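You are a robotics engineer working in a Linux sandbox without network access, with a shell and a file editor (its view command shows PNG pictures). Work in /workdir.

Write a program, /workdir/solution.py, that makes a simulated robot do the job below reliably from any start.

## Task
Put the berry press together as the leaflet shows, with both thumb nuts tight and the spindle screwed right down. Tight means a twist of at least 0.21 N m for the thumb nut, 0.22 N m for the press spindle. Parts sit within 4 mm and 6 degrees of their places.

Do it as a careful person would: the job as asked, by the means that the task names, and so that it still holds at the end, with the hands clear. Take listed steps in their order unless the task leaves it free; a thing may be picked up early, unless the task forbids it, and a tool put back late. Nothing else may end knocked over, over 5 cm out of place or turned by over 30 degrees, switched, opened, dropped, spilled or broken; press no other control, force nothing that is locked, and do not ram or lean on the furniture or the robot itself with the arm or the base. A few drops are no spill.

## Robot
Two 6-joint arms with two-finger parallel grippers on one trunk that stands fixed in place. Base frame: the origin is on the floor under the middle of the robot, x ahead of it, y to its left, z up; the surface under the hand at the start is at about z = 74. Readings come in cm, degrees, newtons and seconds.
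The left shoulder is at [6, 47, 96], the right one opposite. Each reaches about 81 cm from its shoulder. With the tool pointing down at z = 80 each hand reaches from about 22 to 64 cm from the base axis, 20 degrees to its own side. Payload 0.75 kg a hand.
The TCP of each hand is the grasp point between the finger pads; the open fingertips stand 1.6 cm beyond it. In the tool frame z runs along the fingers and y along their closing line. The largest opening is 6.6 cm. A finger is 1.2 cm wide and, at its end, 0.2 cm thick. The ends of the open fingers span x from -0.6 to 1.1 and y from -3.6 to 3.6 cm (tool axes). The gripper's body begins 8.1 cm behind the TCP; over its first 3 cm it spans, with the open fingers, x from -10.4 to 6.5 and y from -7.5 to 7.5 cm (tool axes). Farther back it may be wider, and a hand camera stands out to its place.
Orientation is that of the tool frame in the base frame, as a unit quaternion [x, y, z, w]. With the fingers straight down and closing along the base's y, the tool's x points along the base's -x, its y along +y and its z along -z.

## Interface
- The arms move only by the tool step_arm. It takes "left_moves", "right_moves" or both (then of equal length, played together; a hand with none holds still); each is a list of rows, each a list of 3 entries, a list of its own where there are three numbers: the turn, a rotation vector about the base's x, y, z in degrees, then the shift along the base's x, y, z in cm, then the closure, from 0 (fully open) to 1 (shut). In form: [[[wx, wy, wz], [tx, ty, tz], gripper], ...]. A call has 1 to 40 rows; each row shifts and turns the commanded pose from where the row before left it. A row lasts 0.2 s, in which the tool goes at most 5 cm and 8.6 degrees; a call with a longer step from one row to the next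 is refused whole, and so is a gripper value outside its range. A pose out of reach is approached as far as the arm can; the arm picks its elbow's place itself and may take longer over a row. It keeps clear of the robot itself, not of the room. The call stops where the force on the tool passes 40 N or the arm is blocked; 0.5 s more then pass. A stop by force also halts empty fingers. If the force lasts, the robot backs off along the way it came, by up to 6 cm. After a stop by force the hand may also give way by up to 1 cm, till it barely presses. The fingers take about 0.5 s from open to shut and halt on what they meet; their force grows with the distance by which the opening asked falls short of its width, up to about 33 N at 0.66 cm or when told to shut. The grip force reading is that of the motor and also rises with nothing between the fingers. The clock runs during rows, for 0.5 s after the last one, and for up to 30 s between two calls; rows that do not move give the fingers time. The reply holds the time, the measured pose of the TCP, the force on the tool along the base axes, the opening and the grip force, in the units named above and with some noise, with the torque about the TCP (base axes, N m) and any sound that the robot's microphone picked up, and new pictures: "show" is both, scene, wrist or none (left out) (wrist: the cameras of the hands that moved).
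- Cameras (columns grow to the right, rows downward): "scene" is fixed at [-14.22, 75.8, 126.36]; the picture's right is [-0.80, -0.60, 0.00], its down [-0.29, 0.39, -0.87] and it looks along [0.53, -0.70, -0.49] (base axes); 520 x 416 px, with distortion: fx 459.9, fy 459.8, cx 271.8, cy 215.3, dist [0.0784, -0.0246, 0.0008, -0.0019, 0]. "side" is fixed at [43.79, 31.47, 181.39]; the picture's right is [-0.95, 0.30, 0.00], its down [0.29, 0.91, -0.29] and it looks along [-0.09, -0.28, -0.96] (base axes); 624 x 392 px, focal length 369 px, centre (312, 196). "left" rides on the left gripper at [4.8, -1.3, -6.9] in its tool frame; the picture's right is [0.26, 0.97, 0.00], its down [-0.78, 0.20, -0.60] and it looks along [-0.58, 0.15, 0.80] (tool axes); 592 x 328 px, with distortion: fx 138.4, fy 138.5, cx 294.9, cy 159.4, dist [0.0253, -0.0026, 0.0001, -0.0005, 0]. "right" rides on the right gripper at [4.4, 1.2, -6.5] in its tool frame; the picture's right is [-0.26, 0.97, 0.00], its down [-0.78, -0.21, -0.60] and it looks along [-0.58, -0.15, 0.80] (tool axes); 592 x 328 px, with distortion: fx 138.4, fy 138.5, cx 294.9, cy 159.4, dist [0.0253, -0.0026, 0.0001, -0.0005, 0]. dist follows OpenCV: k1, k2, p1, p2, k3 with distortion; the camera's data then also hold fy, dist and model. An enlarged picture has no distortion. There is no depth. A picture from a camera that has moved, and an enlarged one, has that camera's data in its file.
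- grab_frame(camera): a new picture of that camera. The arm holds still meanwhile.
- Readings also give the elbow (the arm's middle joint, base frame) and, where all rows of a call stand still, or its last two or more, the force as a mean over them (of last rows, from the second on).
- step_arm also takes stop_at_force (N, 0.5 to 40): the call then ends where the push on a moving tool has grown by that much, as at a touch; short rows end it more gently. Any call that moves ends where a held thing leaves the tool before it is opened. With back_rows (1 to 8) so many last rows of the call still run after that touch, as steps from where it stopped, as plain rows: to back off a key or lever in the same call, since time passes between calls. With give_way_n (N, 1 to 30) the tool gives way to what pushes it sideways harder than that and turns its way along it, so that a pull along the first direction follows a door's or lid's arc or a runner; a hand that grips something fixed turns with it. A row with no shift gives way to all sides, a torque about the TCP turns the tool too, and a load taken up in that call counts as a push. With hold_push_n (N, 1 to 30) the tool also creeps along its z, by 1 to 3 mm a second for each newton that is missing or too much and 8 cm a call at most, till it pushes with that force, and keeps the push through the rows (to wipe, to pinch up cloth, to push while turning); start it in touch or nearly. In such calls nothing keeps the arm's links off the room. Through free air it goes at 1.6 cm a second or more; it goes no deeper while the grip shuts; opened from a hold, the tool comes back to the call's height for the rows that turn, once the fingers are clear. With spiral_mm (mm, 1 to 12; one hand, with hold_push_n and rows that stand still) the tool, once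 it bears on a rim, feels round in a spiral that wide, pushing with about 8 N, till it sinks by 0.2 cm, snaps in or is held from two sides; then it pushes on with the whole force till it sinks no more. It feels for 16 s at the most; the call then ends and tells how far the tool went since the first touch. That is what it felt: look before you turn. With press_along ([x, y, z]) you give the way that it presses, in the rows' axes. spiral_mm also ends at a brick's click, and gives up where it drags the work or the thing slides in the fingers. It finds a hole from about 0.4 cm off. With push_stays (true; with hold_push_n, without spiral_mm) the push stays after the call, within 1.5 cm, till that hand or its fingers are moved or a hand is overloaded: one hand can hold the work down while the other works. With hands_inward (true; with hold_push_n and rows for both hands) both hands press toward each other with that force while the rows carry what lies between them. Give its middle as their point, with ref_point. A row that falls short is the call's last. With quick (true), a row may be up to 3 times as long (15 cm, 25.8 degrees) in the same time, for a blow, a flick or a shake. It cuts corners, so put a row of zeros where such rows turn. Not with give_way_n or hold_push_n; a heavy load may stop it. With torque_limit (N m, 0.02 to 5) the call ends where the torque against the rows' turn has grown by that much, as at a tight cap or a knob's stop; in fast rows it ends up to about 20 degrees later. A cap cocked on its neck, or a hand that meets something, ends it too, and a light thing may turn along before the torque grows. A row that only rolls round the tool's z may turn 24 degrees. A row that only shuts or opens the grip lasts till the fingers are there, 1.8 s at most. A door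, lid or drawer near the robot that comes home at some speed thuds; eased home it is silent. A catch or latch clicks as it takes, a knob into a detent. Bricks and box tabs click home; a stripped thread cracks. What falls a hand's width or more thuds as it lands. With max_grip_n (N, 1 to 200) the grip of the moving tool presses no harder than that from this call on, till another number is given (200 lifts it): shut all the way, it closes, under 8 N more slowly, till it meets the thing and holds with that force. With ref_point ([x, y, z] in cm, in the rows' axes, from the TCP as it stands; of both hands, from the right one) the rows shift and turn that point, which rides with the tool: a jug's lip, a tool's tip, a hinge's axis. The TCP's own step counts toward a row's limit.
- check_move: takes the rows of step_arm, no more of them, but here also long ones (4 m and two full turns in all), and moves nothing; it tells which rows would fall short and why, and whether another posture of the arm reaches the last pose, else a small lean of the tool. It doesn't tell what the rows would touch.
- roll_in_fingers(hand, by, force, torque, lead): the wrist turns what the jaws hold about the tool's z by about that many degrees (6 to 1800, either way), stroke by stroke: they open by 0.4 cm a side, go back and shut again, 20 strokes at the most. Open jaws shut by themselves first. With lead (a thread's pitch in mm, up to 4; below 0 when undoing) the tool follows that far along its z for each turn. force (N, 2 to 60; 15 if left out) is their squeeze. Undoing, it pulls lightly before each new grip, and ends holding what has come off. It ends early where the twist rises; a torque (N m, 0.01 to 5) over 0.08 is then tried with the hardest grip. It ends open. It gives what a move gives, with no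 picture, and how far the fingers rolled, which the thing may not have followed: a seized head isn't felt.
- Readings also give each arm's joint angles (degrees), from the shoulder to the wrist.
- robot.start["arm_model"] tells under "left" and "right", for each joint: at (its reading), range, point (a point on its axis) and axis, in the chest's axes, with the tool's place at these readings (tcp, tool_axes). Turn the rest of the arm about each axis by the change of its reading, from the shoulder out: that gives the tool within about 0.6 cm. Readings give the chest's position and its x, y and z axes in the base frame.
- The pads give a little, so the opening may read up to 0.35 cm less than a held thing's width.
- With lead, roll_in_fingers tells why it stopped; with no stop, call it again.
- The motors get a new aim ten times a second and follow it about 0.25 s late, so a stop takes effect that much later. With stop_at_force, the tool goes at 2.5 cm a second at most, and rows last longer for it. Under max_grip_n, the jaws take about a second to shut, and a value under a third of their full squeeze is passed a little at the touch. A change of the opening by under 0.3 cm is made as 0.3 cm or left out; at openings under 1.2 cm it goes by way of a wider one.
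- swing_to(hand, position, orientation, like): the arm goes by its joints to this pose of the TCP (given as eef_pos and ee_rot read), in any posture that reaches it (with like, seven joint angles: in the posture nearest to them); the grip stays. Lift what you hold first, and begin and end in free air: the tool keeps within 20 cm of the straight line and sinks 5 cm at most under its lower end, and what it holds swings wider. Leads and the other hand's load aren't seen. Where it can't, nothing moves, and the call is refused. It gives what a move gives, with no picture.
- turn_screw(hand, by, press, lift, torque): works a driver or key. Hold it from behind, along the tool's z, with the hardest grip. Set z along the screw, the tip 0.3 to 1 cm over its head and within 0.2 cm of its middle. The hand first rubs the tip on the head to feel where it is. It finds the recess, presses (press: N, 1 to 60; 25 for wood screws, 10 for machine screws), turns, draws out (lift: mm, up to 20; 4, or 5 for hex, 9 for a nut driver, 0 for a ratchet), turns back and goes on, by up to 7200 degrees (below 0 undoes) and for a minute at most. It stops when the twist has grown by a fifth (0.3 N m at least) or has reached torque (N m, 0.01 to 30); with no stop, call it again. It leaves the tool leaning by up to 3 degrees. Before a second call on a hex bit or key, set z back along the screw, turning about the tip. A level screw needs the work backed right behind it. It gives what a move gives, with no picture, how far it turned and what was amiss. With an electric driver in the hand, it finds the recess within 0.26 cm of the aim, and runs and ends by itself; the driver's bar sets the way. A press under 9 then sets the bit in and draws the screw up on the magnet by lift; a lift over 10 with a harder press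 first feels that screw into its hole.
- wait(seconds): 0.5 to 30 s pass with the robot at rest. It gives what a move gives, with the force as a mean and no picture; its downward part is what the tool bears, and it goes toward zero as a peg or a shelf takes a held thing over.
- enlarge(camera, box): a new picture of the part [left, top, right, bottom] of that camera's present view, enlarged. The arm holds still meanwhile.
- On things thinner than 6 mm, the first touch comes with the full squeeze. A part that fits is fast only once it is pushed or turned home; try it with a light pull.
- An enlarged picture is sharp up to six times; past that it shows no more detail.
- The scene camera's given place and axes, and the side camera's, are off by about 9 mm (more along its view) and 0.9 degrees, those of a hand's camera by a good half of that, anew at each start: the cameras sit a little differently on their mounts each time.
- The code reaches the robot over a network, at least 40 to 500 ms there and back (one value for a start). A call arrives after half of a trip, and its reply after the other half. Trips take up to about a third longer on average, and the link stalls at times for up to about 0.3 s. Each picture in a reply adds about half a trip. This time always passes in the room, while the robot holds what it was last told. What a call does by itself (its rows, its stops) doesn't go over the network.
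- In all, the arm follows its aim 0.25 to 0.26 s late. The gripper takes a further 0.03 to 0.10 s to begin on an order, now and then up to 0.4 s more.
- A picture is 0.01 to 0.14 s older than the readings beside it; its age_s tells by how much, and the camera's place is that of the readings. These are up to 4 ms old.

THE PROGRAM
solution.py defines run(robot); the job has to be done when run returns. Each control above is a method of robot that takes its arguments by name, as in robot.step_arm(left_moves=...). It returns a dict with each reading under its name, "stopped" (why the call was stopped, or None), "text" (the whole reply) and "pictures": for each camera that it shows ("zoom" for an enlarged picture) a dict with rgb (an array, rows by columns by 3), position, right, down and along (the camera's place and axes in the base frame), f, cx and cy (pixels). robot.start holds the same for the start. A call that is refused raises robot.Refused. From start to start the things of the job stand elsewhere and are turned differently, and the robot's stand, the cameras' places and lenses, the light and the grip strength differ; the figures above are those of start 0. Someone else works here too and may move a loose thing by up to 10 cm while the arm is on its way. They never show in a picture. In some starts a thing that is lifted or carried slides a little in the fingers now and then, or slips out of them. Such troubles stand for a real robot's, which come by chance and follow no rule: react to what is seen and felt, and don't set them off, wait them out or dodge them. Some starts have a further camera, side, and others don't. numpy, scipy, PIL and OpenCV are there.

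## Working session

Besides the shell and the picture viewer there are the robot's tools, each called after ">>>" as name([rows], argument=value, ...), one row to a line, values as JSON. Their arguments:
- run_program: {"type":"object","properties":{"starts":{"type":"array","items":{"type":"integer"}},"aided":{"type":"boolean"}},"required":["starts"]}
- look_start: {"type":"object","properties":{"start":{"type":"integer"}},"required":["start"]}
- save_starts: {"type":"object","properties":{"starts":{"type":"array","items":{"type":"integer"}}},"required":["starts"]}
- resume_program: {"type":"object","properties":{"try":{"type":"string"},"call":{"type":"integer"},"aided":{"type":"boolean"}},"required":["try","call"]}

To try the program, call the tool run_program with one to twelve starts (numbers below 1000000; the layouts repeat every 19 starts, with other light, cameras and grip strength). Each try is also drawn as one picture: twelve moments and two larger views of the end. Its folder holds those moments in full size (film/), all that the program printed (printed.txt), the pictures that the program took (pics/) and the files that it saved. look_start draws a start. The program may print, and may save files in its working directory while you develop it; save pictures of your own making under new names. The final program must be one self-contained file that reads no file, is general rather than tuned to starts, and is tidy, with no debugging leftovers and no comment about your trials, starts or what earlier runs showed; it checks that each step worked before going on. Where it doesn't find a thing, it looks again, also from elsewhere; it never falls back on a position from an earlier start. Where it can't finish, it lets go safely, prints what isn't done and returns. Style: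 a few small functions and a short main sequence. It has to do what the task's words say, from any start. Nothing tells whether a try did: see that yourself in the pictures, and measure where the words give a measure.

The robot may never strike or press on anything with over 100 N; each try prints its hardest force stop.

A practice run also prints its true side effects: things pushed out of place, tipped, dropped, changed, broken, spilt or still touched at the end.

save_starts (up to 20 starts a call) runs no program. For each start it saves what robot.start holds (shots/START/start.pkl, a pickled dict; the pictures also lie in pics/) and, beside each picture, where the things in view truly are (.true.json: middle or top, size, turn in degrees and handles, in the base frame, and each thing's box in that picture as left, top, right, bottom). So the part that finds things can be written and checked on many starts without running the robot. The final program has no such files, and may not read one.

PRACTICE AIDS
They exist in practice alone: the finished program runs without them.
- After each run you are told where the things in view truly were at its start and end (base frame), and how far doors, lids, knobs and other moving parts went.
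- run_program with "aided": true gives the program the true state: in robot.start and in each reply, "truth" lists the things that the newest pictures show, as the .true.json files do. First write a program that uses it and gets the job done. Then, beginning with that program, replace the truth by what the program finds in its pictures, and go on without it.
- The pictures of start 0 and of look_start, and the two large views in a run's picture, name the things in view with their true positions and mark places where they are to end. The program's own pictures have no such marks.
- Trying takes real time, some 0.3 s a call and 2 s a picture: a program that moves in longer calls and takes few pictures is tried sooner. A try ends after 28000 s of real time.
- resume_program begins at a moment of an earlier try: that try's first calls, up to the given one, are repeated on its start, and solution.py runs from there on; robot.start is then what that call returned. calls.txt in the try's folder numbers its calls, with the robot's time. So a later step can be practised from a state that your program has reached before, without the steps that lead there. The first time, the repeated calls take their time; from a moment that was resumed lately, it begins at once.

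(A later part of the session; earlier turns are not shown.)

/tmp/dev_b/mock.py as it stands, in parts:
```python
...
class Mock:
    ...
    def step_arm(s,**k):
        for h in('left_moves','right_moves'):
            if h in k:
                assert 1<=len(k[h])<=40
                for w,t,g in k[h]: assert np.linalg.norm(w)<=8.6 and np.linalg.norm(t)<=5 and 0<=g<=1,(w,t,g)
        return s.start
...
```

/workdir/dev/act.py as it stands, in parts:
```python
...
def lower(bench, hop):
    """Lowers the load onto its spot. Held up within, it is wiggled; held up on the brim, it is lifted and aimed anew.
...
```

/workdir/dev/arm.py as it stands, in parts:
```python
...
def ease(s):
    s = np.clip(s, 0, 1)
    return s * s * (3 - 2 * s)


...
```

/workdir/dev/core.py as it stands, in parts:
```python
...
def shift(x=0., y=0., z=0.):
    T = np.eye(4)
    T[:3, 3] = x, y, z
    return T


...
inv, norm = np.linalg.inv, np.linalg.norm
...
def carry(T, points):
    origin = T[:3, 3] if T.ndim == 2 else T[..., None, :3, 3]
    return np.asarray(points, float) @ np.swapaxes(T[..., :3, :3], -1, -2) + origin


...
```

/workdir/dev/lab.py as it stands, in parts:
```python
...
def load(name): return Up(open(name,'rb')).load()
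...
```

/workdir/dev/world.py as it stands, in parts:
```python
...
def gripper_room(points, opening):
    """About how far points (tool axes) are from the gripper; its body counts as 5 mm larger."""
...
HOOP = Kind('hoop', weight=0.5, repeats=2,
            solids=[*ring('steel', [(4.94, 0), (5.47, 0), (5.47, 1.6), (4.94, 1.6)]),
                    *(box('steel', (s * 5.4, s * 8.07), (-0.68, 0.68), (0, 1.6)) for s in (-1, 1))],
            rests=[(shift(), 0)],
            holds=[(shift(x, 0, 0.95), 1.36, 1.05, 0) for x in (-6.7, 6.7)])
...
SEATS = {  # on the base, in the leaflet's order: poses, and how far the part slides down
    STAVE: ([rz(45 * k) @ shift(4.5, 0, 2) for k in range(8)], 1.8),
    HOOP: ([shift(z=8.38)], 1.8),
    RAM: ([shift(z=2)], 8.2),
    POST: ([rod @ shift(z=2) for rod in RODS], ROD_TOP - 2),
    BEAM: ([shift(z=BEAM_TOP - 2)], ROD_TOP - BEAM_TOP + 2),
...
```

View /tmp/m.png

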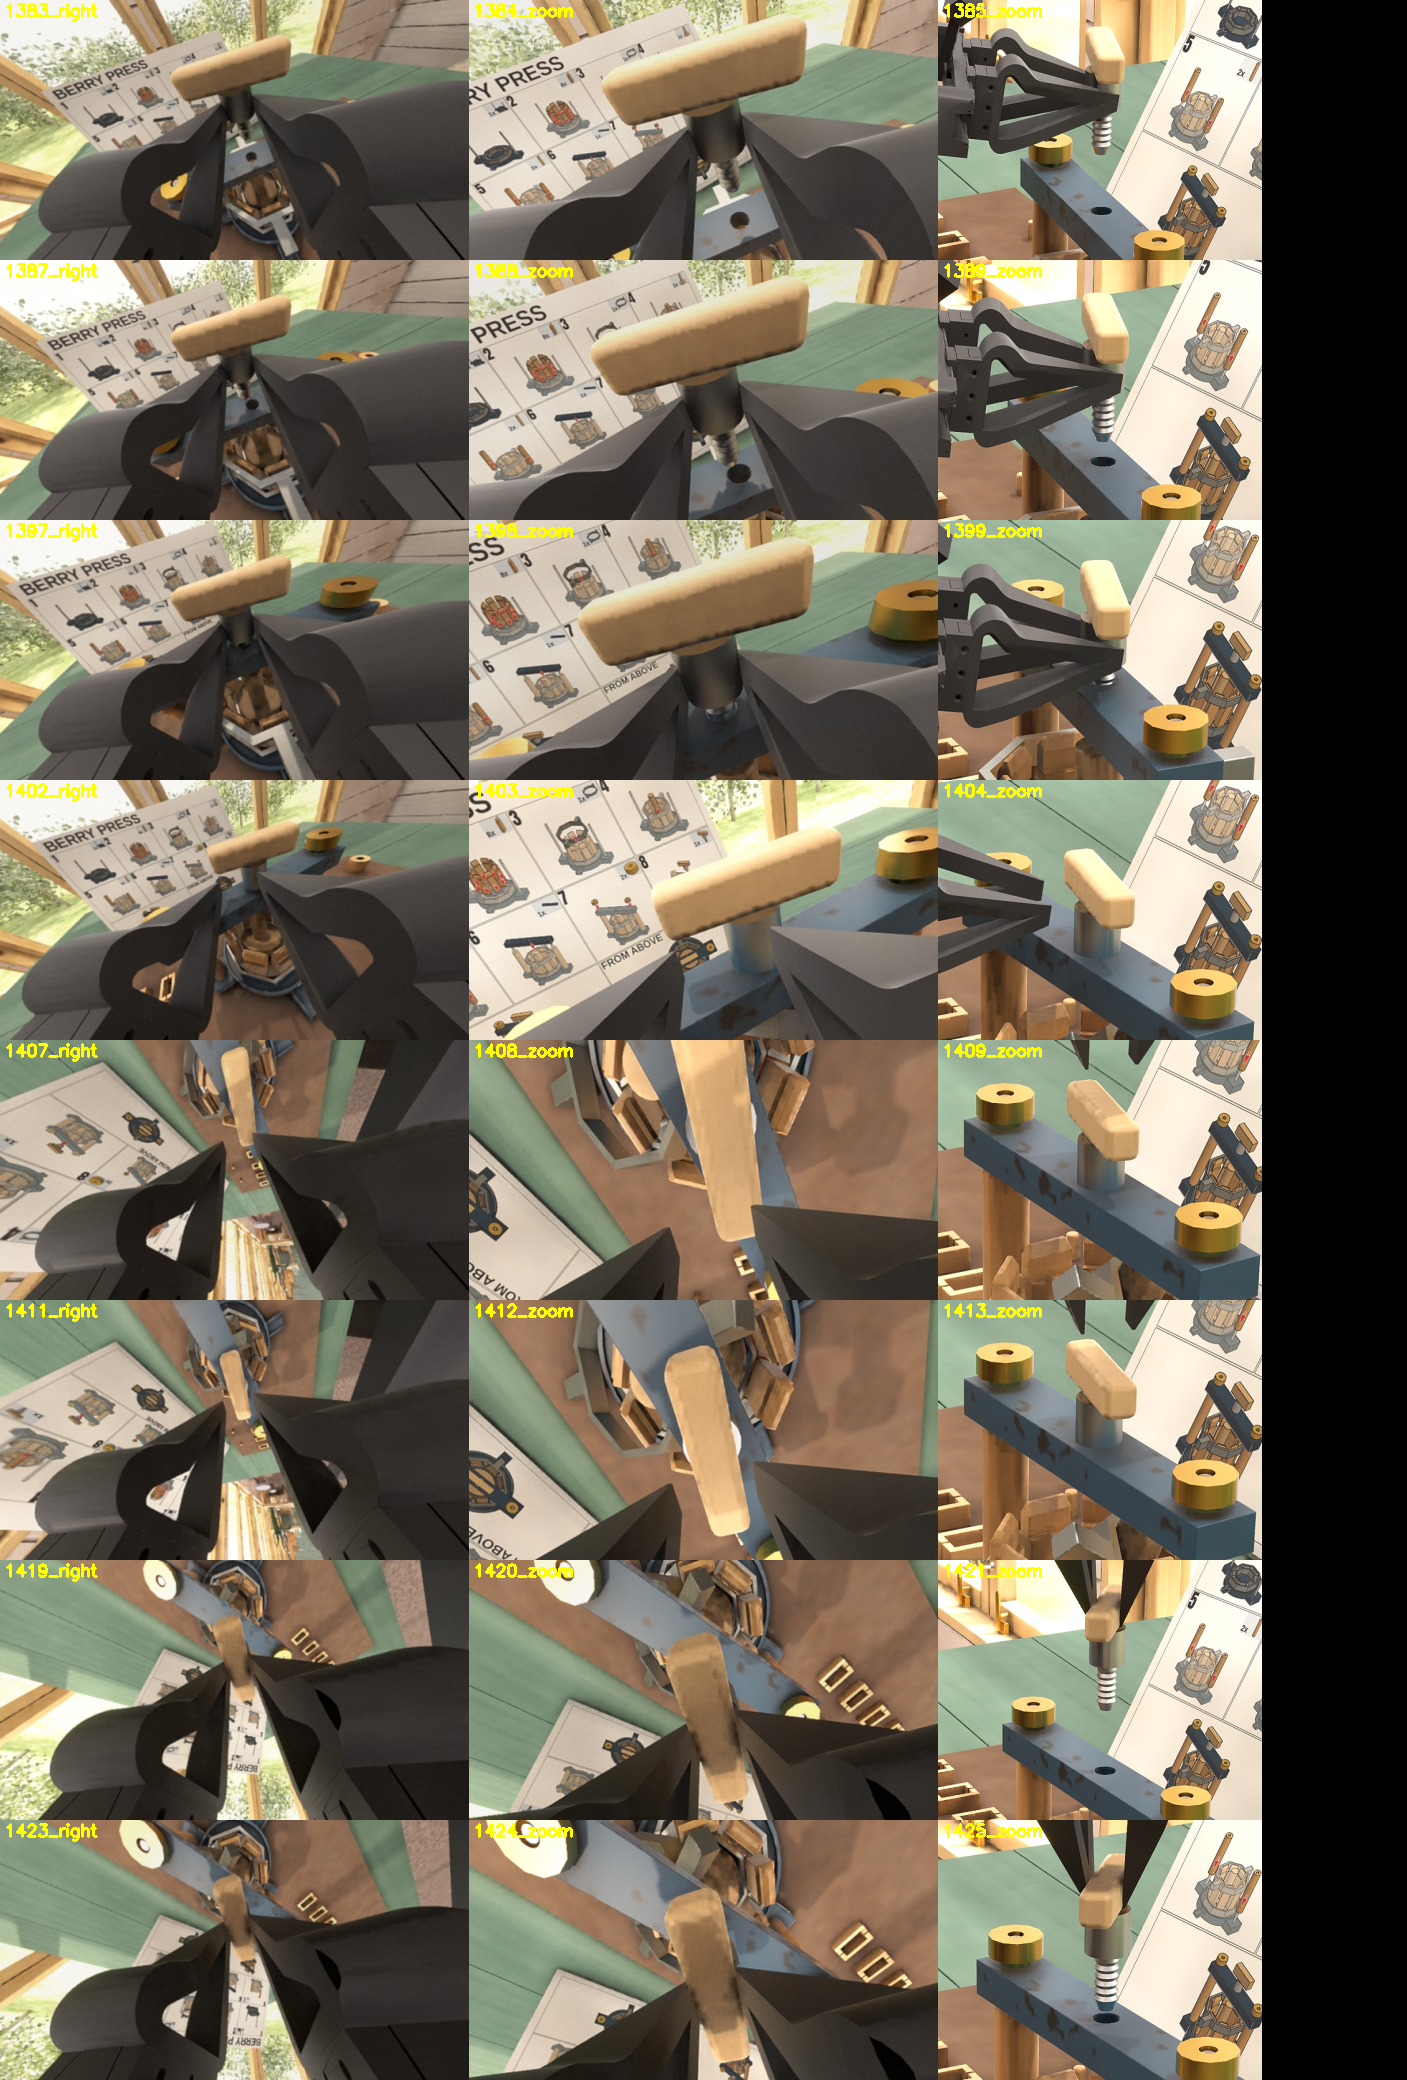

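```bash
cd /workdir/dev; cat > o50.py <<'EOF'
import sys,json,glob; from main import *
np.set_printoptions(precision=2,suppress=True,linewidth=200)
run=sys.argv[1]; B=np.array([*map(float,sys.argv[2].split(',')),75.2])
def cam(f):
    j=json.load(open(f)); T=shift(*j['position']); T[:3,:3]=Rotation.from_matrix(np.c_[j['right'],j['down'],j['along']]).as_matrix(); return T
M=shift(4.4,1.2,-6.5); M[:3,:3]=Rotation.from_matrix(np.c_[[-0.26,0.97,0],[-0.78,-0.21,-0.6],[-0.58,-0.15,0.8]]).as_matrix()
for n in sys.argv[3:]:
    T=shift(*-B)@cam(f'/workdir/runs/{run}/pics/{n}_right.json')@inv(M)
    hoop=carry(SEATS[HOOP][0][0],HOOP.model.cloud); r=gripper_room(carry(inv(T),hoop),2.2)
    print(n,'tcp',T[:3,3],'z',T[:3,2],'x',T[:3,0],'room',r.min(),'at',hoop[r.argmin()],'in tool',carry(inv(T),hoop[r.argmin()]))
EOF
python o50.py 044_start1006 45,-8 1383 1387 1397 1402; python - <<'EOF'
import cv2,numpy as np
d='/workdir/runs/044_start1006/pics/'
ims=[cv2.resize(cv2.imread(d+f'{n}_right.png')[120:328,200:440],None,fx=2.6,fy=2.6,interpolation=cv2.INTER_CUBIC) for n in (1383,1387,1397,1402)]
cv2.imwrite('/tmp/m.png',np.vstack([np.hstack(ims[:2]),np.hstack(ims[2:])]))
EOF
```

```text
1383 tcp [-2.74  0.24 22.57] z [ 0.93 -0.33 -0.15] x [0.17 0.02 0.99] room 5.096633781952617 at [-8.07  0.68  9.98] in tool [-13.29   0.39  -3.2 ]
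1387 tcp [-2.6   0.53 19.83] z [ 0.94 -0.31 -0.13] x [0.14 0.01 0.99] room 4.374447403047527 at [-8.07  0.68  9.98] in tool [-10.51   0.98  -3.93]
1397 tcp [-2.63  0.24 16.69] z [ 0.94 -0.31 -0.14] x [0.15 0.01 0.99] room 3.9791312418576616 at [-8.07  0.68  9.98] in tool [-7.43  0.89 -4.32]
1402 tcp [-5.84  1.27 17.2 ] z [ 0.94 -0.31 -0.14] x [0.15 0.01 0.99] room 6.330805852984868 at [0.56 4.94 9.98] in tool [-6.14 -5.84  5.88]
```

View /tmp/m.png

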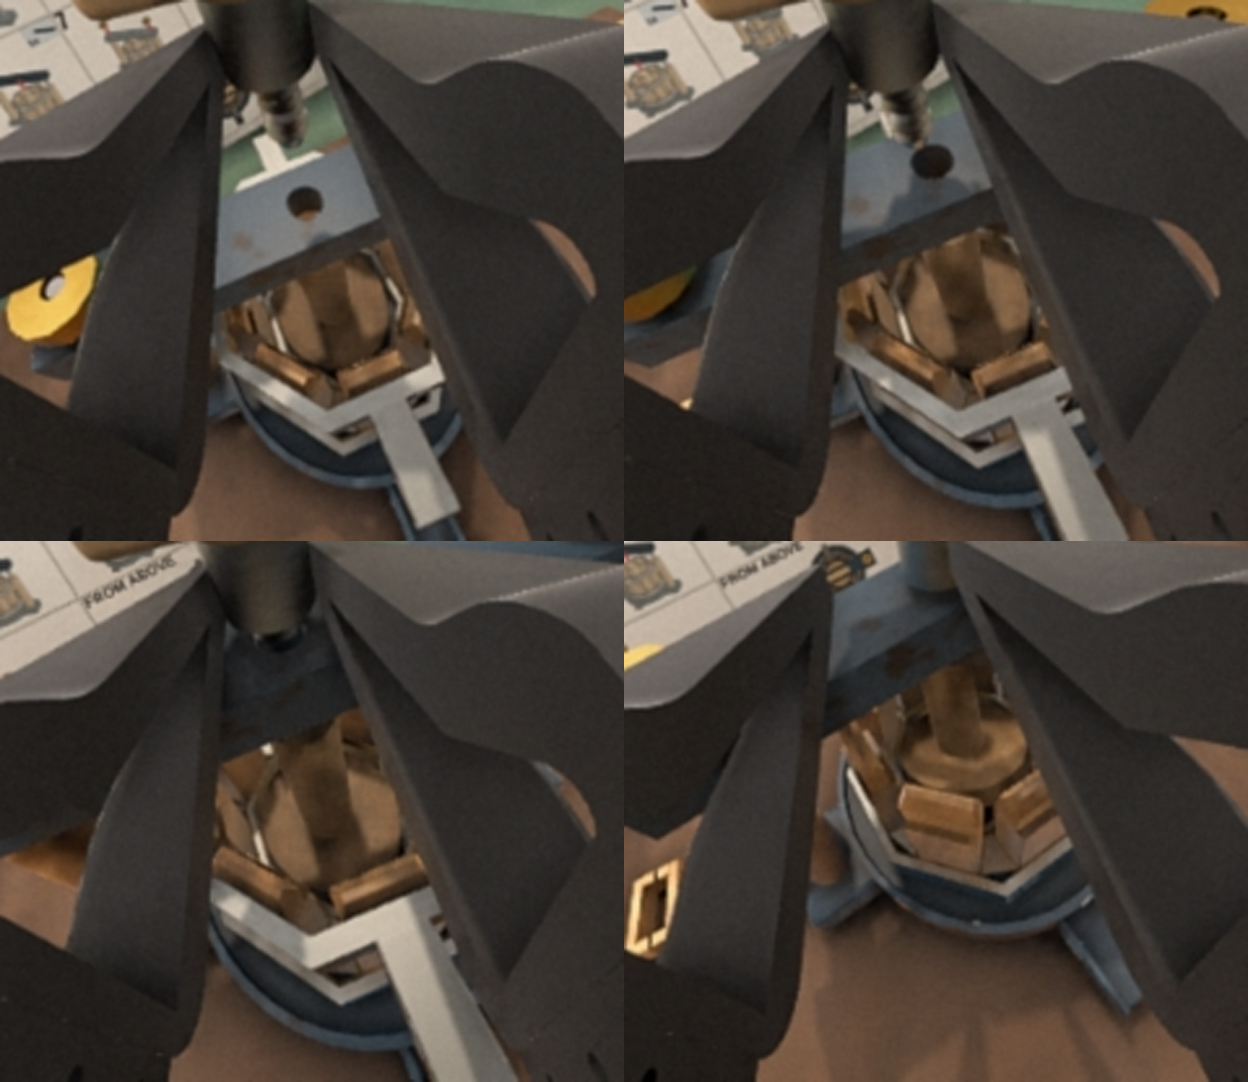

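```bash
cd /workdir; cp solution.py solution_044.py; cat > solution.py <<'EOF'
import numpy as np, cv2
from scipy.spatial.transform import Rotation
def tell(tag,r):
    T=r.get('truth') or []; T=T['things'] if isinstance(T,dict) else T
    print(tag,{k:r[k] for k in r if k.startswith('right_') and k[6:] in('eef_pos','contact_force','finger_gap','ft_torque','joint angles')},r.get('stopped'),[l for l in r.get('text','').split('\n') if 'sound' in l.lower() or 'heard' in l.lower()])
    print('   ',[(t['name'][-5:],t['centre'],t.get('tilt')) for t in T if t['name'] in('basket hoop','press ram','press spindle','press beam')])
def run(robot):
    tell('start',robot.start); s=robot.start
    z=Rotation.from_quat(s['right_ee_rot']).as_matrix()[:,2]; c=1-3.0/6.6
    tell('still',robot.step_arm(right_moves=[[[0,0,0],[0,0,0],c]]*2,show='scene'))
    for k in range(7):
        tell(k,robot.step_arm(right_moves=[[[0,0,0],list(-0.55*z),c]],show='scene'))
EOF
```

```text
(no output)
```

>>> resume_program(try="044_start1006", call=1331, aided=true)

```text
start 1006: the program ran to its end; ended at 2077 s after 8 calls; force stops 4, the hardest at 40 N; side effects: none; picture: runs/045_start1006/film.png
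truly, at the start (base frame, cm): oak stave middle [37.5, 9.0, 79.3], turned -90.0 degrees; oak stave middle [37.5, 14.5, 79.3], turned -90.0 degrees; oak stave middle [37.5, 20.0, 79.3], turned -90.0 degrees; oak stave middle [37.5, 25.5, 79.3], turned -90.0 degrees; oak stave middle [44.5, 9.0, 79.3], turned -90.0 degrees; oak stave middle [44.5, 14.5, 79.3], turned -90.0 degrees; oak stave middle [44.5, 20.0, 79.3], turned -90.0 degrees; oak stave middle [44.5, 25.5, 79.3], turned -90.0 degrees; basket hoop middle [40.5, -28.5, 76.0], turned -90.0 degrees; press ram middle [26.4, -44.5, 79.9], turned 178.0 degrees; press beam middle [23.2, 21.9, 75.6], turned -87.0 degrees; hollow post middle [52.5, 12.0, 80.7], turned -90.0 degrees; hollow post middle [52.5, 20.0, 80.7], turned -90.0 degrees; thumb nut middle [25.0, -32.4, 75.1], turned 59.0 degrees; thumb nut middle [33.2, -42.3, 76.0], turned 30.0 degrees; press spindle middle [46.8, -39.6, 76.3], turned 169.0 degrees
truly, at the end (base frame, cm): oak stave middle [47.1, -5.6, 81.3], turned -140.0 degrees; oak stave middle [46.6, -11.9, 81.3], turned -50.0 degrees; oak stave middle [40.4, -11.3, 81.3], turned -140.0 degrees; oak stave middle [44.0, -4.0, 81.3], turned 85.0 degrees; oak stave middle [43.3, -13.0, 81.3], turned 85.0 degrees; oak stave middle [48.2, -8.9, 81.3], turned 175.0 degrees; oak stave middle [40.8, -5.1, 81.3], turned 130.0 degrees; oak stave middle [39.3, -8.1, 81.3], turned 175.0 degrees; basket hoop middle [43.8, -8.5, 84.4], turned -95.0 degrees; press ram middle [43.8, -8.4, 81.9], turned 113.0 degrees; press beam middle [43.8, -8.5, 89.2], turned 85.0 degrees; hollow post middle [44.5, 0.0, 82.7], turned -132.0 degrees; hollow post middle [43.0, -17.1, 82.7], turned -88.0 degrees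; thumb nut middle [44.4, 0.1, 91.0], turned -151.0 degrees; thumb nut middle [43.0, -17.1, 91.0], turned 17.0 degrees; press spindle middle [43.7, -8.6, 90.7], turned 66.0 degrees
e': [3.2, 4.2, -4.5], 'right_ft_torque': [0.07, 0.01, 0.23], 'right_finger_gap': 3.0, 'right_joint angles': [68.7, 45.1, 0.0, 83.7, -85.1, 82.7, -55.0]} None []
    [(' hoop', [43.8, -8.5, 84.4], 0), ('s ram', [43.8, -8.4, 81.9], 0), (' beam', [43.8, -8.5, 89.2], 180), ('indle', [43.8, -8.6, 90.8], 3)]
1 {'right_eef_pos': [41.99, -7.64, 91.29], 'right_contact_force': [3.5, 7.7, -5.5], 'right_ft_torque': [0.08, 0.06, 0.23], 'right_finger_gap': 3.0, 'right_joint angles': [69.3, 45.1, 0.0, 83.7, -84.8, 83.2, -55.1]} None []
    [(' hoop', [43.8, -8.5, 84.4], 0), ('s ram', [43.8, -8.4, 81.9], 0), (' beam', [43.8, -8.5, 89.2], 180), ('indle', [43.6, -8.5, 90.8], 3)]
2 {'right_eef_pos': [41.37, -7.39, 91.37], 'right_contact_force': [4.7, 7.2, -4.9], 'right_ft_torque': [0.02, 0.09, 0.22], 'right_finger_gap': 3.0, 'right_joint angles': [70.1, 45.1, 0.0, 83.7, -84.5, 83.9, -55.1]} None []
    [(' hoop', [43.8, -8.5, 84.4], 0), ('s ram', [43.8, -8.4, 81.9], 0), (' beam', [43.8, -8.5, 89.2], 180), ('indle', [43.7, -8.6, 90.7], 0)]
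3 {'right_eef_pos': [40.8, -7.14, 91.5], 'right_contact_force': [2.3, 6.3, -4.1], 'right_ft_torque': [0.01, 0.03, 0.28], 'right_finger_gap': 3.0, 'right_joint angles': [70.8, 45.0, 0.0, 83.7, -84.3, 84.6, -54.9]} None []
    [(' hoop', [43.8, -8.5, 84.4], 0), ('s ram', [43.8, -8.4, 81.9], 0), (' beam', [43.8, -8.5, 89.2], 180), ('indle', [43.7, -8.6, 90.7], 0)]
4 {'right_eef_pos': [40.34, -6.99, 91.51], 'right_contact_force': [3.9, 7.3, -5.7], 'right_ft_torque': [0.03, 0.02, 0.23], 'right_finger_gap': 3.0, 'right_joint angles': [71.4, 45.0, 0.0, 83.7, -84.0, 85.0, -55.0]} None []
    [(' hoop', [43.8, -8.5, 84.4], 0), ('s ram', [43.8, -8.4, 81.9], 0), (' beam', [43.8, -8.5, 89.2], 180), ('indle', [43.7, -8.6, 90.7], 0)]
5 {'right_eef_pos': [39.86, -6.84, 91.54], 'right_contact_force': [3.8, 8.7, -5.9], 'right_ft_torque': [0.05, -0.02, 0.26], 'right_finger_gap': 3.0, 'right_joint angles': [72.0, 45.0, 0.0, 83.7, -83.5, 85.6, -55.0]} None []
    [(' hoop', [43.8, -8.5, 84.4], 0), ('s ram', [43.8, -8.4, 81.9], 0), (' beam', [43.8, -8.5, 89.2], 180), ('indle', [43.7, -8.6, 90.7], 0)]
6 {'right_eef_pos': [39.25, -6.63, 91.67], 'right_contact_force': [4.3, 10.2, -5.9], 'right_ft_torque': [0.05, 0.02, 0.23], 'right_finger_gap': 3.0, 'right_joint angles': [72.7, 44.9, 0.0, 83.7, -83.2, 86.2, -55.0]} None []
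    [(' hoop', [43.8, -8.5, 84.4], 0), ('s ram', [43.8, -8.4, 81.9], 0), (' beam', [43.8, -8.5, 89.2], 180), ('indle', [43.7, -8.6, 90.7], 0)]
```

View /tmp/m2.png

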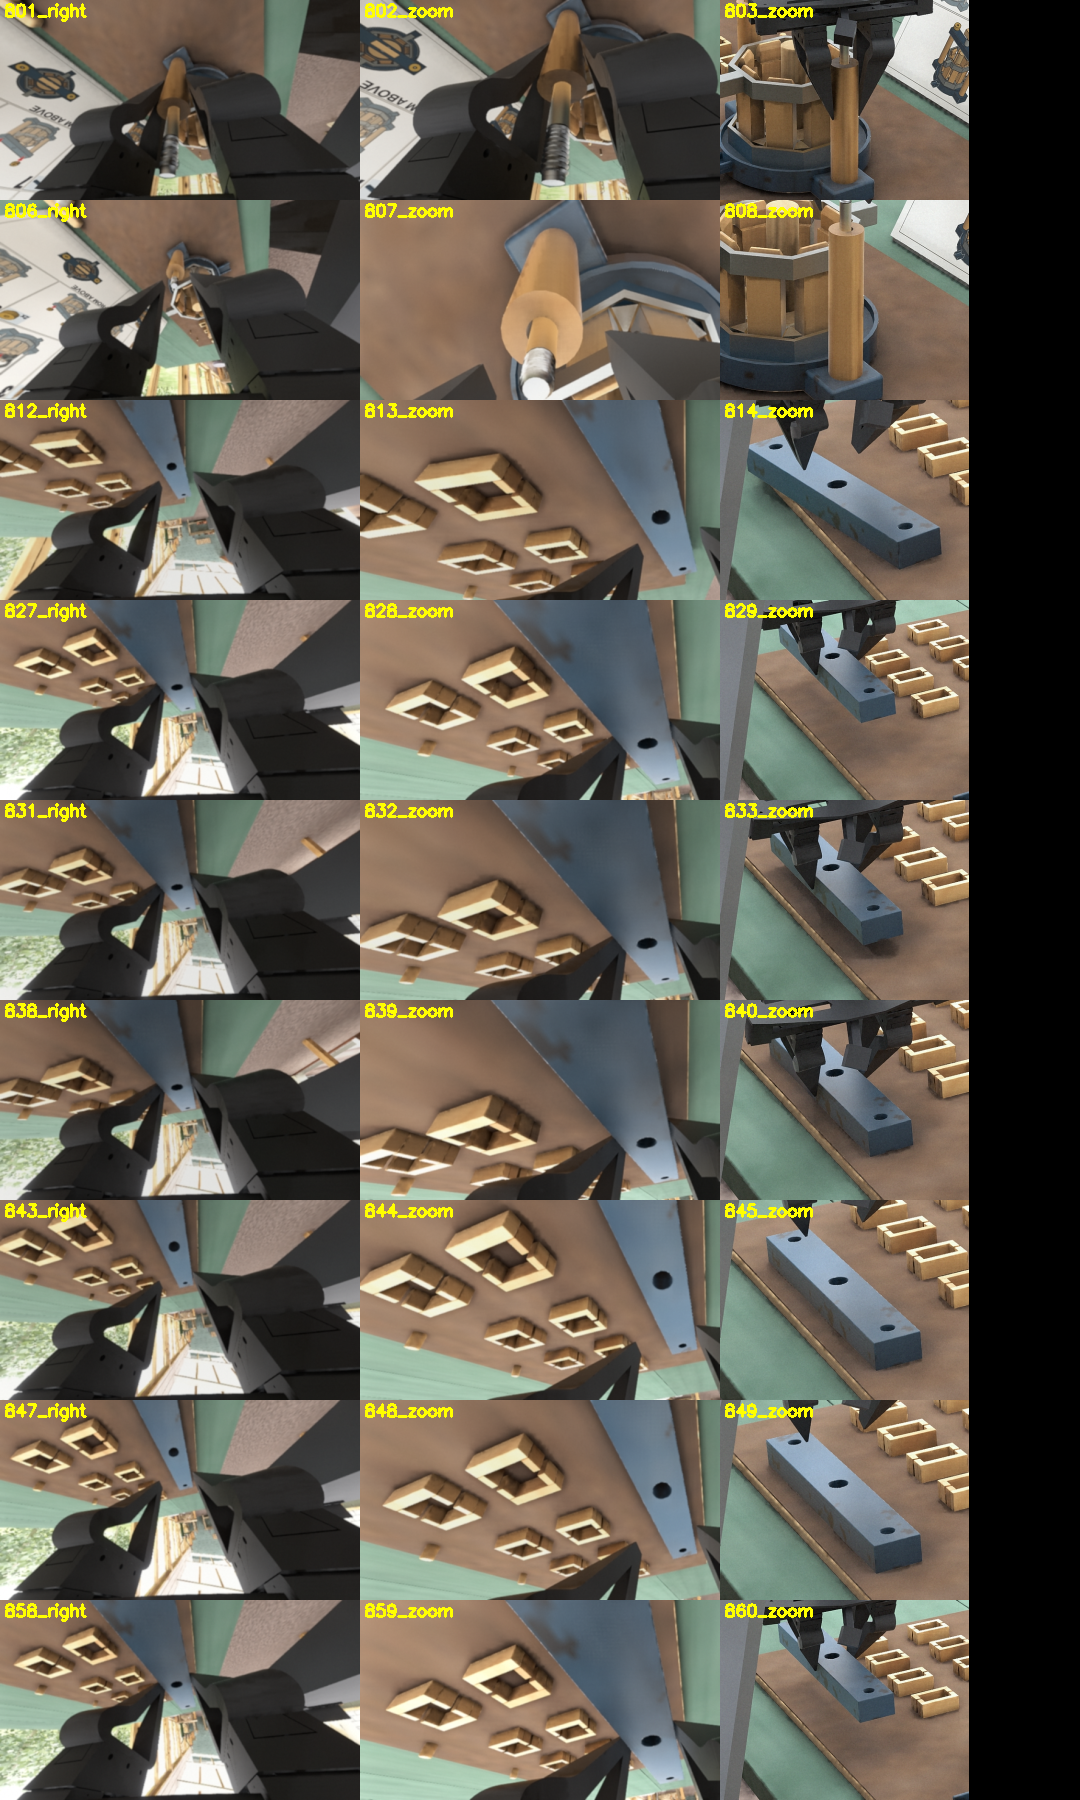

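```bash
cd /workdir; head -6 runs/045_start1006/printed.txt | cut -c1-420; cat > solution.py <<'EOF'
def run(robot):
    print(robot.start.get('text'))
    T=robot.start.get('truth') or []; T=T['things'] if isinstance(T,dict) else T
    r=robot.step_arm(right_moves=[[[0,0,0],[0,0,0],1-3.0/6.6]]*2,show='scene'); T=r.get('truth'); T=T['things'] if isinstance(T,dict) else T
    print([(t['name'][-5:],t['centre'],t.get('tilt')) for t in T if t['name'] in('basket hoop','press ram','press spindle','press beam')])
EOF
```

```text
start {'right_eef_pos': [42.66, -7.88, 91.34], 'right_contact_force': [1.7, 4.3, -3.1], 'right_ft_torque': [-0.12, -0.22, -0.14], 'right_finger_gap': 3.0, 'right_joint angles': [68.4, 45.1, 0.0, 83.7, -85.5, 82.6, -55.0]} None []
    [(' hoop', [43.8, -8.5, 84.4], 0), ('s ram', [43.8, -8.4, 81.9], 0), (' beam', [43.8, -8.5, 89.2], 180), ('indle', [43.9, -8.6, 90.8], 5)]
still {'right_eef_pos': [42.66, -7.89, 91.34], 'right_contact_force': [2.1, 4.1, -4.1], 'right_ft_torque': [-0.07, -0.24, -0.07], 'right_finger_gap': 3.0, 'right_joint angles': [68.4, 45.1, 0.0, 83.7, -85.4, 82.6, -55.0]} None []
    [(' hoop', [43.8, -8.5, 84.4], 0), ('s ram', [43.8, -8.4, 81.9], 0), (' beam', [43.8, -8.5, 89.2], 180), ('indle', [43.9, -8.6, 90.8], 5)]
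0 {'right_eef_pos': [42.48, -7.83, 91.28], 'right_contact_force': [3.2, 4.2, -4.5], 'right_ft_torque': [0.07, 0.01, 0.23], 'right_finger_gap': 3.0, 'right_joint angles': [68.7, 45.1, 0.0, 83.7, -85.1, 82.7, -55.0]} None []
    [(' hoop', [43.8, -8.5, 84.4], 0), ('s ram', [43.8, -8.4, 81.9], 0), (' beam', [43.8, -8.5, 89.2], 180), ('indle', [43.8, -8.6, 90.8], 3)]
```

>>> resume_program(try="044_start1006", call=1332, aided=true)

```text
start 1006: the program ran to its end; ended at 2073 s after 1 calls; force stops 0; side effects: none; picture: runs/046_start1006/film.png
truly, at the start (base frame, cm): oak stave middle [37.5, 9.0, 79.3], turned -90.0 degrees; oak stave middle [37.5, 14.5, 79.3], turned -90.0 degrees; oak stave middle [37.5, 20.0, 79.3], turned -90.0 degrees; oak stave middle [37.5, 25.5, 79.3], turned -90.0 degrees; oak stave middle [44.5, 9.0, 79.3], turned -90.0 degrees; oak stave middle [44.5, 14.5, 79.3], turned -90.0 degrees; oak stave middle [44.5, 20.0, 79.3], turned -90.0 degrees; oak stave middle [44.5, 25.5, 79.3], turned -90.0 degrees; basket hoop middle [40.5, -28.5, 76.0], turned -90.0 degrees; press ram middle [26.4, -44.5, 79.9], turned 178.0 degrees; press beam middle [23.2, 21.9, 75.6], turned -87.0 degrees; hollow post middle [52.5, 12.0, 80.7], turned -90.0 degrees; hollow post middle [52.5, 20.0, 80.7], turned -90.0 degrees; thumb nut middle [25.0, -32.4, 75.1], turned 59.0 degrees; thumb nut middle [33.2, -42.3, 76.0], turned 30.0 degrees; press spindle middle [46.8, -39.6, 76.3], turned 169.0 degrees
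truly, at the end (base frame, cm): oak stave middle [45.8, -5.7, 81.4], turned -129.0 degrees; oak stave middle [40.0, -12.8, 81.4], turned -129.0 degrees; oak stave middle [42.5, -5.0, 81.3], turned 96.0 degrees; oak stave middle [43.7, -13.8, 81.4], turned 96.0 degrees; oak stave middle [47.5, -9.0, 81.3], turned -174.0 degrees; oak stave middle [39.5, -6.7, 81.3], turned 141.0 degrees; oak stave middle [38.5, -9.9, 81.3], turned -174.0 degrees; basket hoop middle [46.5, -11.7, 81.7], turned -107.0 degrees; press ram middle [43.9, -10.3, 82.6], turned 111.0 degrees; press beam middle [43.0, -9.5, 89.2], turned 96.0 degrees; hollow post middle [42.1, -1.0, 82.7], turned -122.0 degrees; hollow post middle [43.9, -18.1, 82.7], turned -77.0 degrees; thumb nut middle [42.1, -0.9, 91.0], turned -142.0 degrees; thumb nut middle [43.8, -18.0, 91.0], turned 33.0 degrees; press spindle middle [43.0, -9.5, 90.7], turned 81.0 degrees; berry press pan middle [41.6, -9.6, 83.4], turned -84.0 degrees
t: 2071.9
left_eef_pos: [37.92, 47.03, 110.27]
left_ee_rot: [0.0, 0.991, -0.003, 0.132]
left_contact_force: [0.5, 0.2, 0.4]
left_mean force: [-0.45, 0.03, -0.14]
left_ft_torque: [0.0, -0.02, -0.01]
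left_finger_gap: 3.6
left_grasp_force: 0.0
left_joint angles: [-0.3, -17.2, 0.0, 101.2, 0.4, 80.8, -0.4]
left_elbow: [2.78, 47.0, 126.42]
right_eef_pos: [39.52, -6.84, 91.87]
right_ee_rot: [0.749, -0.103, 0.643, 0.122]
right_contact_force: [2.9, 9.0, -7.7]
right_mean force: [3.79, 9.85, -6.09]
right_ft_torque: [0.05, 0.05, 0.2]
right_finger_gap: 3.0
right_grasp_force: 0.1
right_joint angles: [72.4, 44.3, 0.0, 84.0, -82.9, 85.7, -54.9]
right_elbow: [13.61, -23.0, 113.28]
right joints allow a turn about the tool's z of: [230.0, -120.0]
chest position: [0.0, -0.01, 96.0]
chest axes: [[1.0, 0.0, 0.0], [0.0, 1.0, 0.0], [0.0, 0.0, 1.0]]
stops so far: 4, the hardest at 40 N
[(' hoop', [46.5, -11.7, 81.7], 47), ('s ram', [43.9, -10.3, 82.6], 18), (' beam', [43.0, -9.5, 89.2], 180), ('indle', [43.0, -9.5, 90.7], 0)]
```

```bash
cd /workdir; cat > dev/e50.py <<'EOF'
def tell(tag,r):
    T=r.get('truth') or []; T=T['things'] if isinstance(T,dict) else T
    print(tag,r['right_eef_pos'],r['right_contact_force'],[(t['name'][-5:],t['centre'],t.get('tilt')) for t in T if t['name'] in('basket hoop','press spindle','press beam')])
def run(robot):
    s=robot.start; z=Rotation.from_quat(s['right_ee_rot']).as_matrix()[:,2]; c=1-3.0/6.6
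    goal=np.array([39.52,-6.84,91.87])-s['right_eef_pos']
    pos=ease(np.arange(6)/5)[:,None]*goal; pos[1:]+=[0,0,0.9]
    for k,d in enumerate(np.diff(pos,axis=0)):
        tell(k,robot.step_arm(right_moves=[[[0,0,0],list(d),c]],show='scene'))
    tell('end',robot.step_arm(right_moves=[[[0,0,0],[0,0,0],c]]*2,show='scene'))
EOF
./build.sh core.py world.py arm.py e50.py
```

```text
(no output)
```

>>> resume_program(try="044_start1006", call=1331, aided=true)

```text
start 1006: the program ran to its end; ended at 2076 s after 6 calls; force stops 0; side effects: none; picture: runs/047_start1006/film.png
truly, at the start (base frame, cm): oak stave middle [37.5, 9.0, 79.3], turned -90.0 degrees; oak stave middle [37.5, 14.5, 79.3], turned -90.0 degrees; oak stave middle [37.5, 20.0, 79.3], turned -90.0 degrees; oak stave middle [37.5, 25.5, 79.3], turned -90.0 degrees; oak stave middle [44.5, 9.0, 79.3], turned -90.0 degrees; oak stave middle [44.5, 14.5, 79.3], turned -90.0 degrees; oak stave middle [44.5, 20.0, 79.3], turned -90.0 degrees; oak stave middle [44.5, 25.5, 79.3], turned -90.0 degrees; basket hoop middle [40.5, -28.5, 76.0], turned -90.0 degrees; press ram middle [26.4, -44.5, 79.9], turned 178.0 degrees; press beam middle [23.2, 21.9, 75.6], turned -87.0 degrees; hollow post middle [52.5, 12.0, 80.7], turned -90.0 degrees; hollow post middle [52.5, 20.0, 80.7], turned -90.0 degrees; thumb nut middle [25.0, -32.4, 75.1], turned 59.0 degrees; thumb nut middle [33.2, -42.3, 76.0], turned 30.0 degrees; press spindle middle [46.8, -39.6, 76.3], turned 169.0 degrees
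truly, at the end (base frame, cm): oak stave middle [47.1, -5.6, 81.3], turned -140.0 degrees; oak stave middle [46.6, -11.9, 81.3], turned -50.0 degrees; oak stave middle [40.4, -11.3, 81.3], turned -140.0 degrees; oak stave middle [44.0, -4.0, 81.3], turned 85.0 degrees; oak stave middle [43.3, -13.0, 81.3], turned 85.0 degrees; oak stave middle [48.2, -8.9, 81.3], turned 175.0 degrees; oak stave middle [40.8, -5.1, 81.3], turned 130.0 degrees; oak stave middle [39.3, -8.1, 81.3], turned 175.0 degrees; basket hoop middle [43.8, -8.5, 84.4], turned -95.0 degrees; press ram middle [43.8, -8.4, 81.9], turned 113.0 degrees; press beam middle [43.8, -8.5, 89.2], turned 85.0 degrees; hollow post middle [44.5, 0.0, 82.7], turned -132.0 degrees; hollow post middle [43.0, -17.1, 82.7], turned -88.0 degrees; thumb nut middle [44.4, 0.1, 91.0], turned -151.0 degrees; thumb nut middle [43.0, -17.1, 91.0], turned 17.0 degrees; press spindle middle [43.8, -8.5, 90.7], turned 71.0 degrees
0 [42.64, -7.92, 91.6] [5.2, 8.7, -7.8] [(' hoop', [43.8, -8.5, 84.4], 0), (' beam', [43.8, -8.5, 89.2], 180), ('indle', [43.9, -8.6, 91.1], 4)]
1 [41.91, -7.6, 91.75] [4.0, 9.6, -7.4] [(' hoop', [43.8, -8.5, 84.4], 0), (' beam', [43.8, -8.5, 89.2], 180), ('indle', [43.6, -8.5, 91.3], 6)]
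2 [41.04, -7.3, 91.98] [4.3, 9.7, -7.7] [(' hoop', [43.8, -8.5, 84.4], 0), (' beam', [43.8, -8.5, 89.2], 180), ('indle', [43.6, -8.4, 91.2], 6)]
3 [40.15, -6.89, 92.32] [3.6, 9.9, -6.3] [(' hoop', [43.8, -8.5, 84.4], 0), (' beam', [43.8, -8.5, 89.2], 180), ('indle', [43.8, -8.5, 90.7], 0)]
4 [39.82, -6.85, 92.38] [2.4, 8.2, -5.9] [(' hoop', [43.8, -8.5, 84.4], 0), (' beam', [43.8, -8.5, 89.2], 180), ('indle', [43.8, -8.5, 90.7], 0)]
end [39.8, -6.85, 92.4] [3.2, 8.0, -5.4] [(' hoop', [43.8, -8.5, 84.4], 0), (' beam', [43.8, -8.5, 89.2], 180), ('indle', [43.8, -8.5, 90.7], 0)]
```

```bash
cd /workdir; cat runs/047_start1006/printed.txt | cut -c1-300
```

```text
0 [42.64, -7.92, 91.6] [5.2, 8.7, -7.8] [(' hoop', [43.8, -8.5, 84.4], 0), (' beam', [43.8, -8.5, 89.2], 180), ('indle', [43.9, -8.6, 91.1], 4)]
1 [41.91, -7.6, 91.75] [4.0, 9.6, -7.4] [(' hoop', [43.8, -8.5, 84.4], 0), (' beam', [43.8, -8.5, 89.2], 180), ('indle', [43.6, -8.5, 91.3], 6)]
2 [41.04, -7.3, 91.98] [4.3, 9.7, -7.7] [(' hoop', [43.8, -8.5, 84.4], 0), (' beam', [43.8, -8.5, 89.2], 180), ('indle', [43.6, -8.4, 91.2], 6)]
3 [40.15, -6.89, 92.32] [3.6, 9.9, -6.3] [(' hoop', [43.8, -8.5, 84.4], 0), (' beam', [43.8, -8.5, 89.2], 180), ('indle', [43.8, -8.5, 90.7], 0)]
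4 [39.82, -6.85, 92.38] [2.4, 8.2, -5.9] [(' hoop', [43.8, -8.5, 84.4], 0), (' beam', [43.8, -8.5, 89.2], 180), ('indle', [43.8, -8.5, 90.7], 0)]
end [39.8, -6.85, 92.4] [3.2, 8.0, -5.4] [(' hoop', [43.8, -8.5, 84.4], 0), (' beam', [43.8, -8.5, 89.2], 180), ('indle', [43.8, -8.5, 90.7], 0)]
```

```bash
cd /workdir; ls; ls dev | head -100; cat final.sh; wc -l dev/{head,core,world,arm,plan,see,act,main}.py
```

```text
bm.sh
build.sh
dev
dev_bak_0100
dev_bak_0330
dev_bak_039
dev_bak_042
dev_bak_043
dev_bak_0600
dev_bak_0945
dev_bak_1230
dev_bak_prewrap
final.sh
full.sh
idx.py
lg.sh
lm.sh
m.sh
pe.py
pics
pm.py
rs.sh
runs
shots
solution.py
solution_044.py
start0
G2.pkl
act.py
arm.py
base0.py
bundle.py
cal.pkl
core.py
dbg.py
e1.py
e10.py
e11.py
e2.py
e3.py
e4.py
e5.py
e50.py
e6.py
e7.py
e8.py
e9.py
eq1.py
er.py
er2.py
geo.py
head.py
job.py
kin.py
kin2.py
lab.py
lab2.py
ld.py
main.py
mock.py
o10.py
o11.py
o12.py
o13.py
o14.py
o15.py
o16.py
o17.py
o18.py
o19.py
o20.py
o21.py
o22.py
o23.py
o24.py
o25.py
o26.py
o27.py
o28.py
o29.py
o30.py
o31.py
o32.py
o33.py
o34.py
o35.py
o36.py
o4.py
o40.py
o41.py
o42.py
o5.py
o50.py
o6.py
o7.py
o8.py
o9.py
offl.py
offl2.py
offl3.py
offl4.py
offl5.py
offl6.py
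offl7.py
offl8.py
plan.py
see.py
sub.py
t1.py
t10.py
t11.py
t12.py
t13.py
t14.py
t2.py
t3.py
t4.py
t5.py
t6.py
t7.py
t8.py
t9.py
t9b.py
vis.py
world.py
wrap.py
#!/bin/bash
cd /workdir; for f in head core world arm plan see act main; do grep -v -E '^from (core|world|arm|plan|see|act) import' dev/$f.py; done > solution.py; python solution.py && echo built
   10 dev/head.py
  342 dev/core.py
  269 dev/world.py
  252 dev/arm.py
  273 dev/plan.py
  392 dev/see.py
  349 dev/act.py
   49 dev/main.py
 1936 total
```

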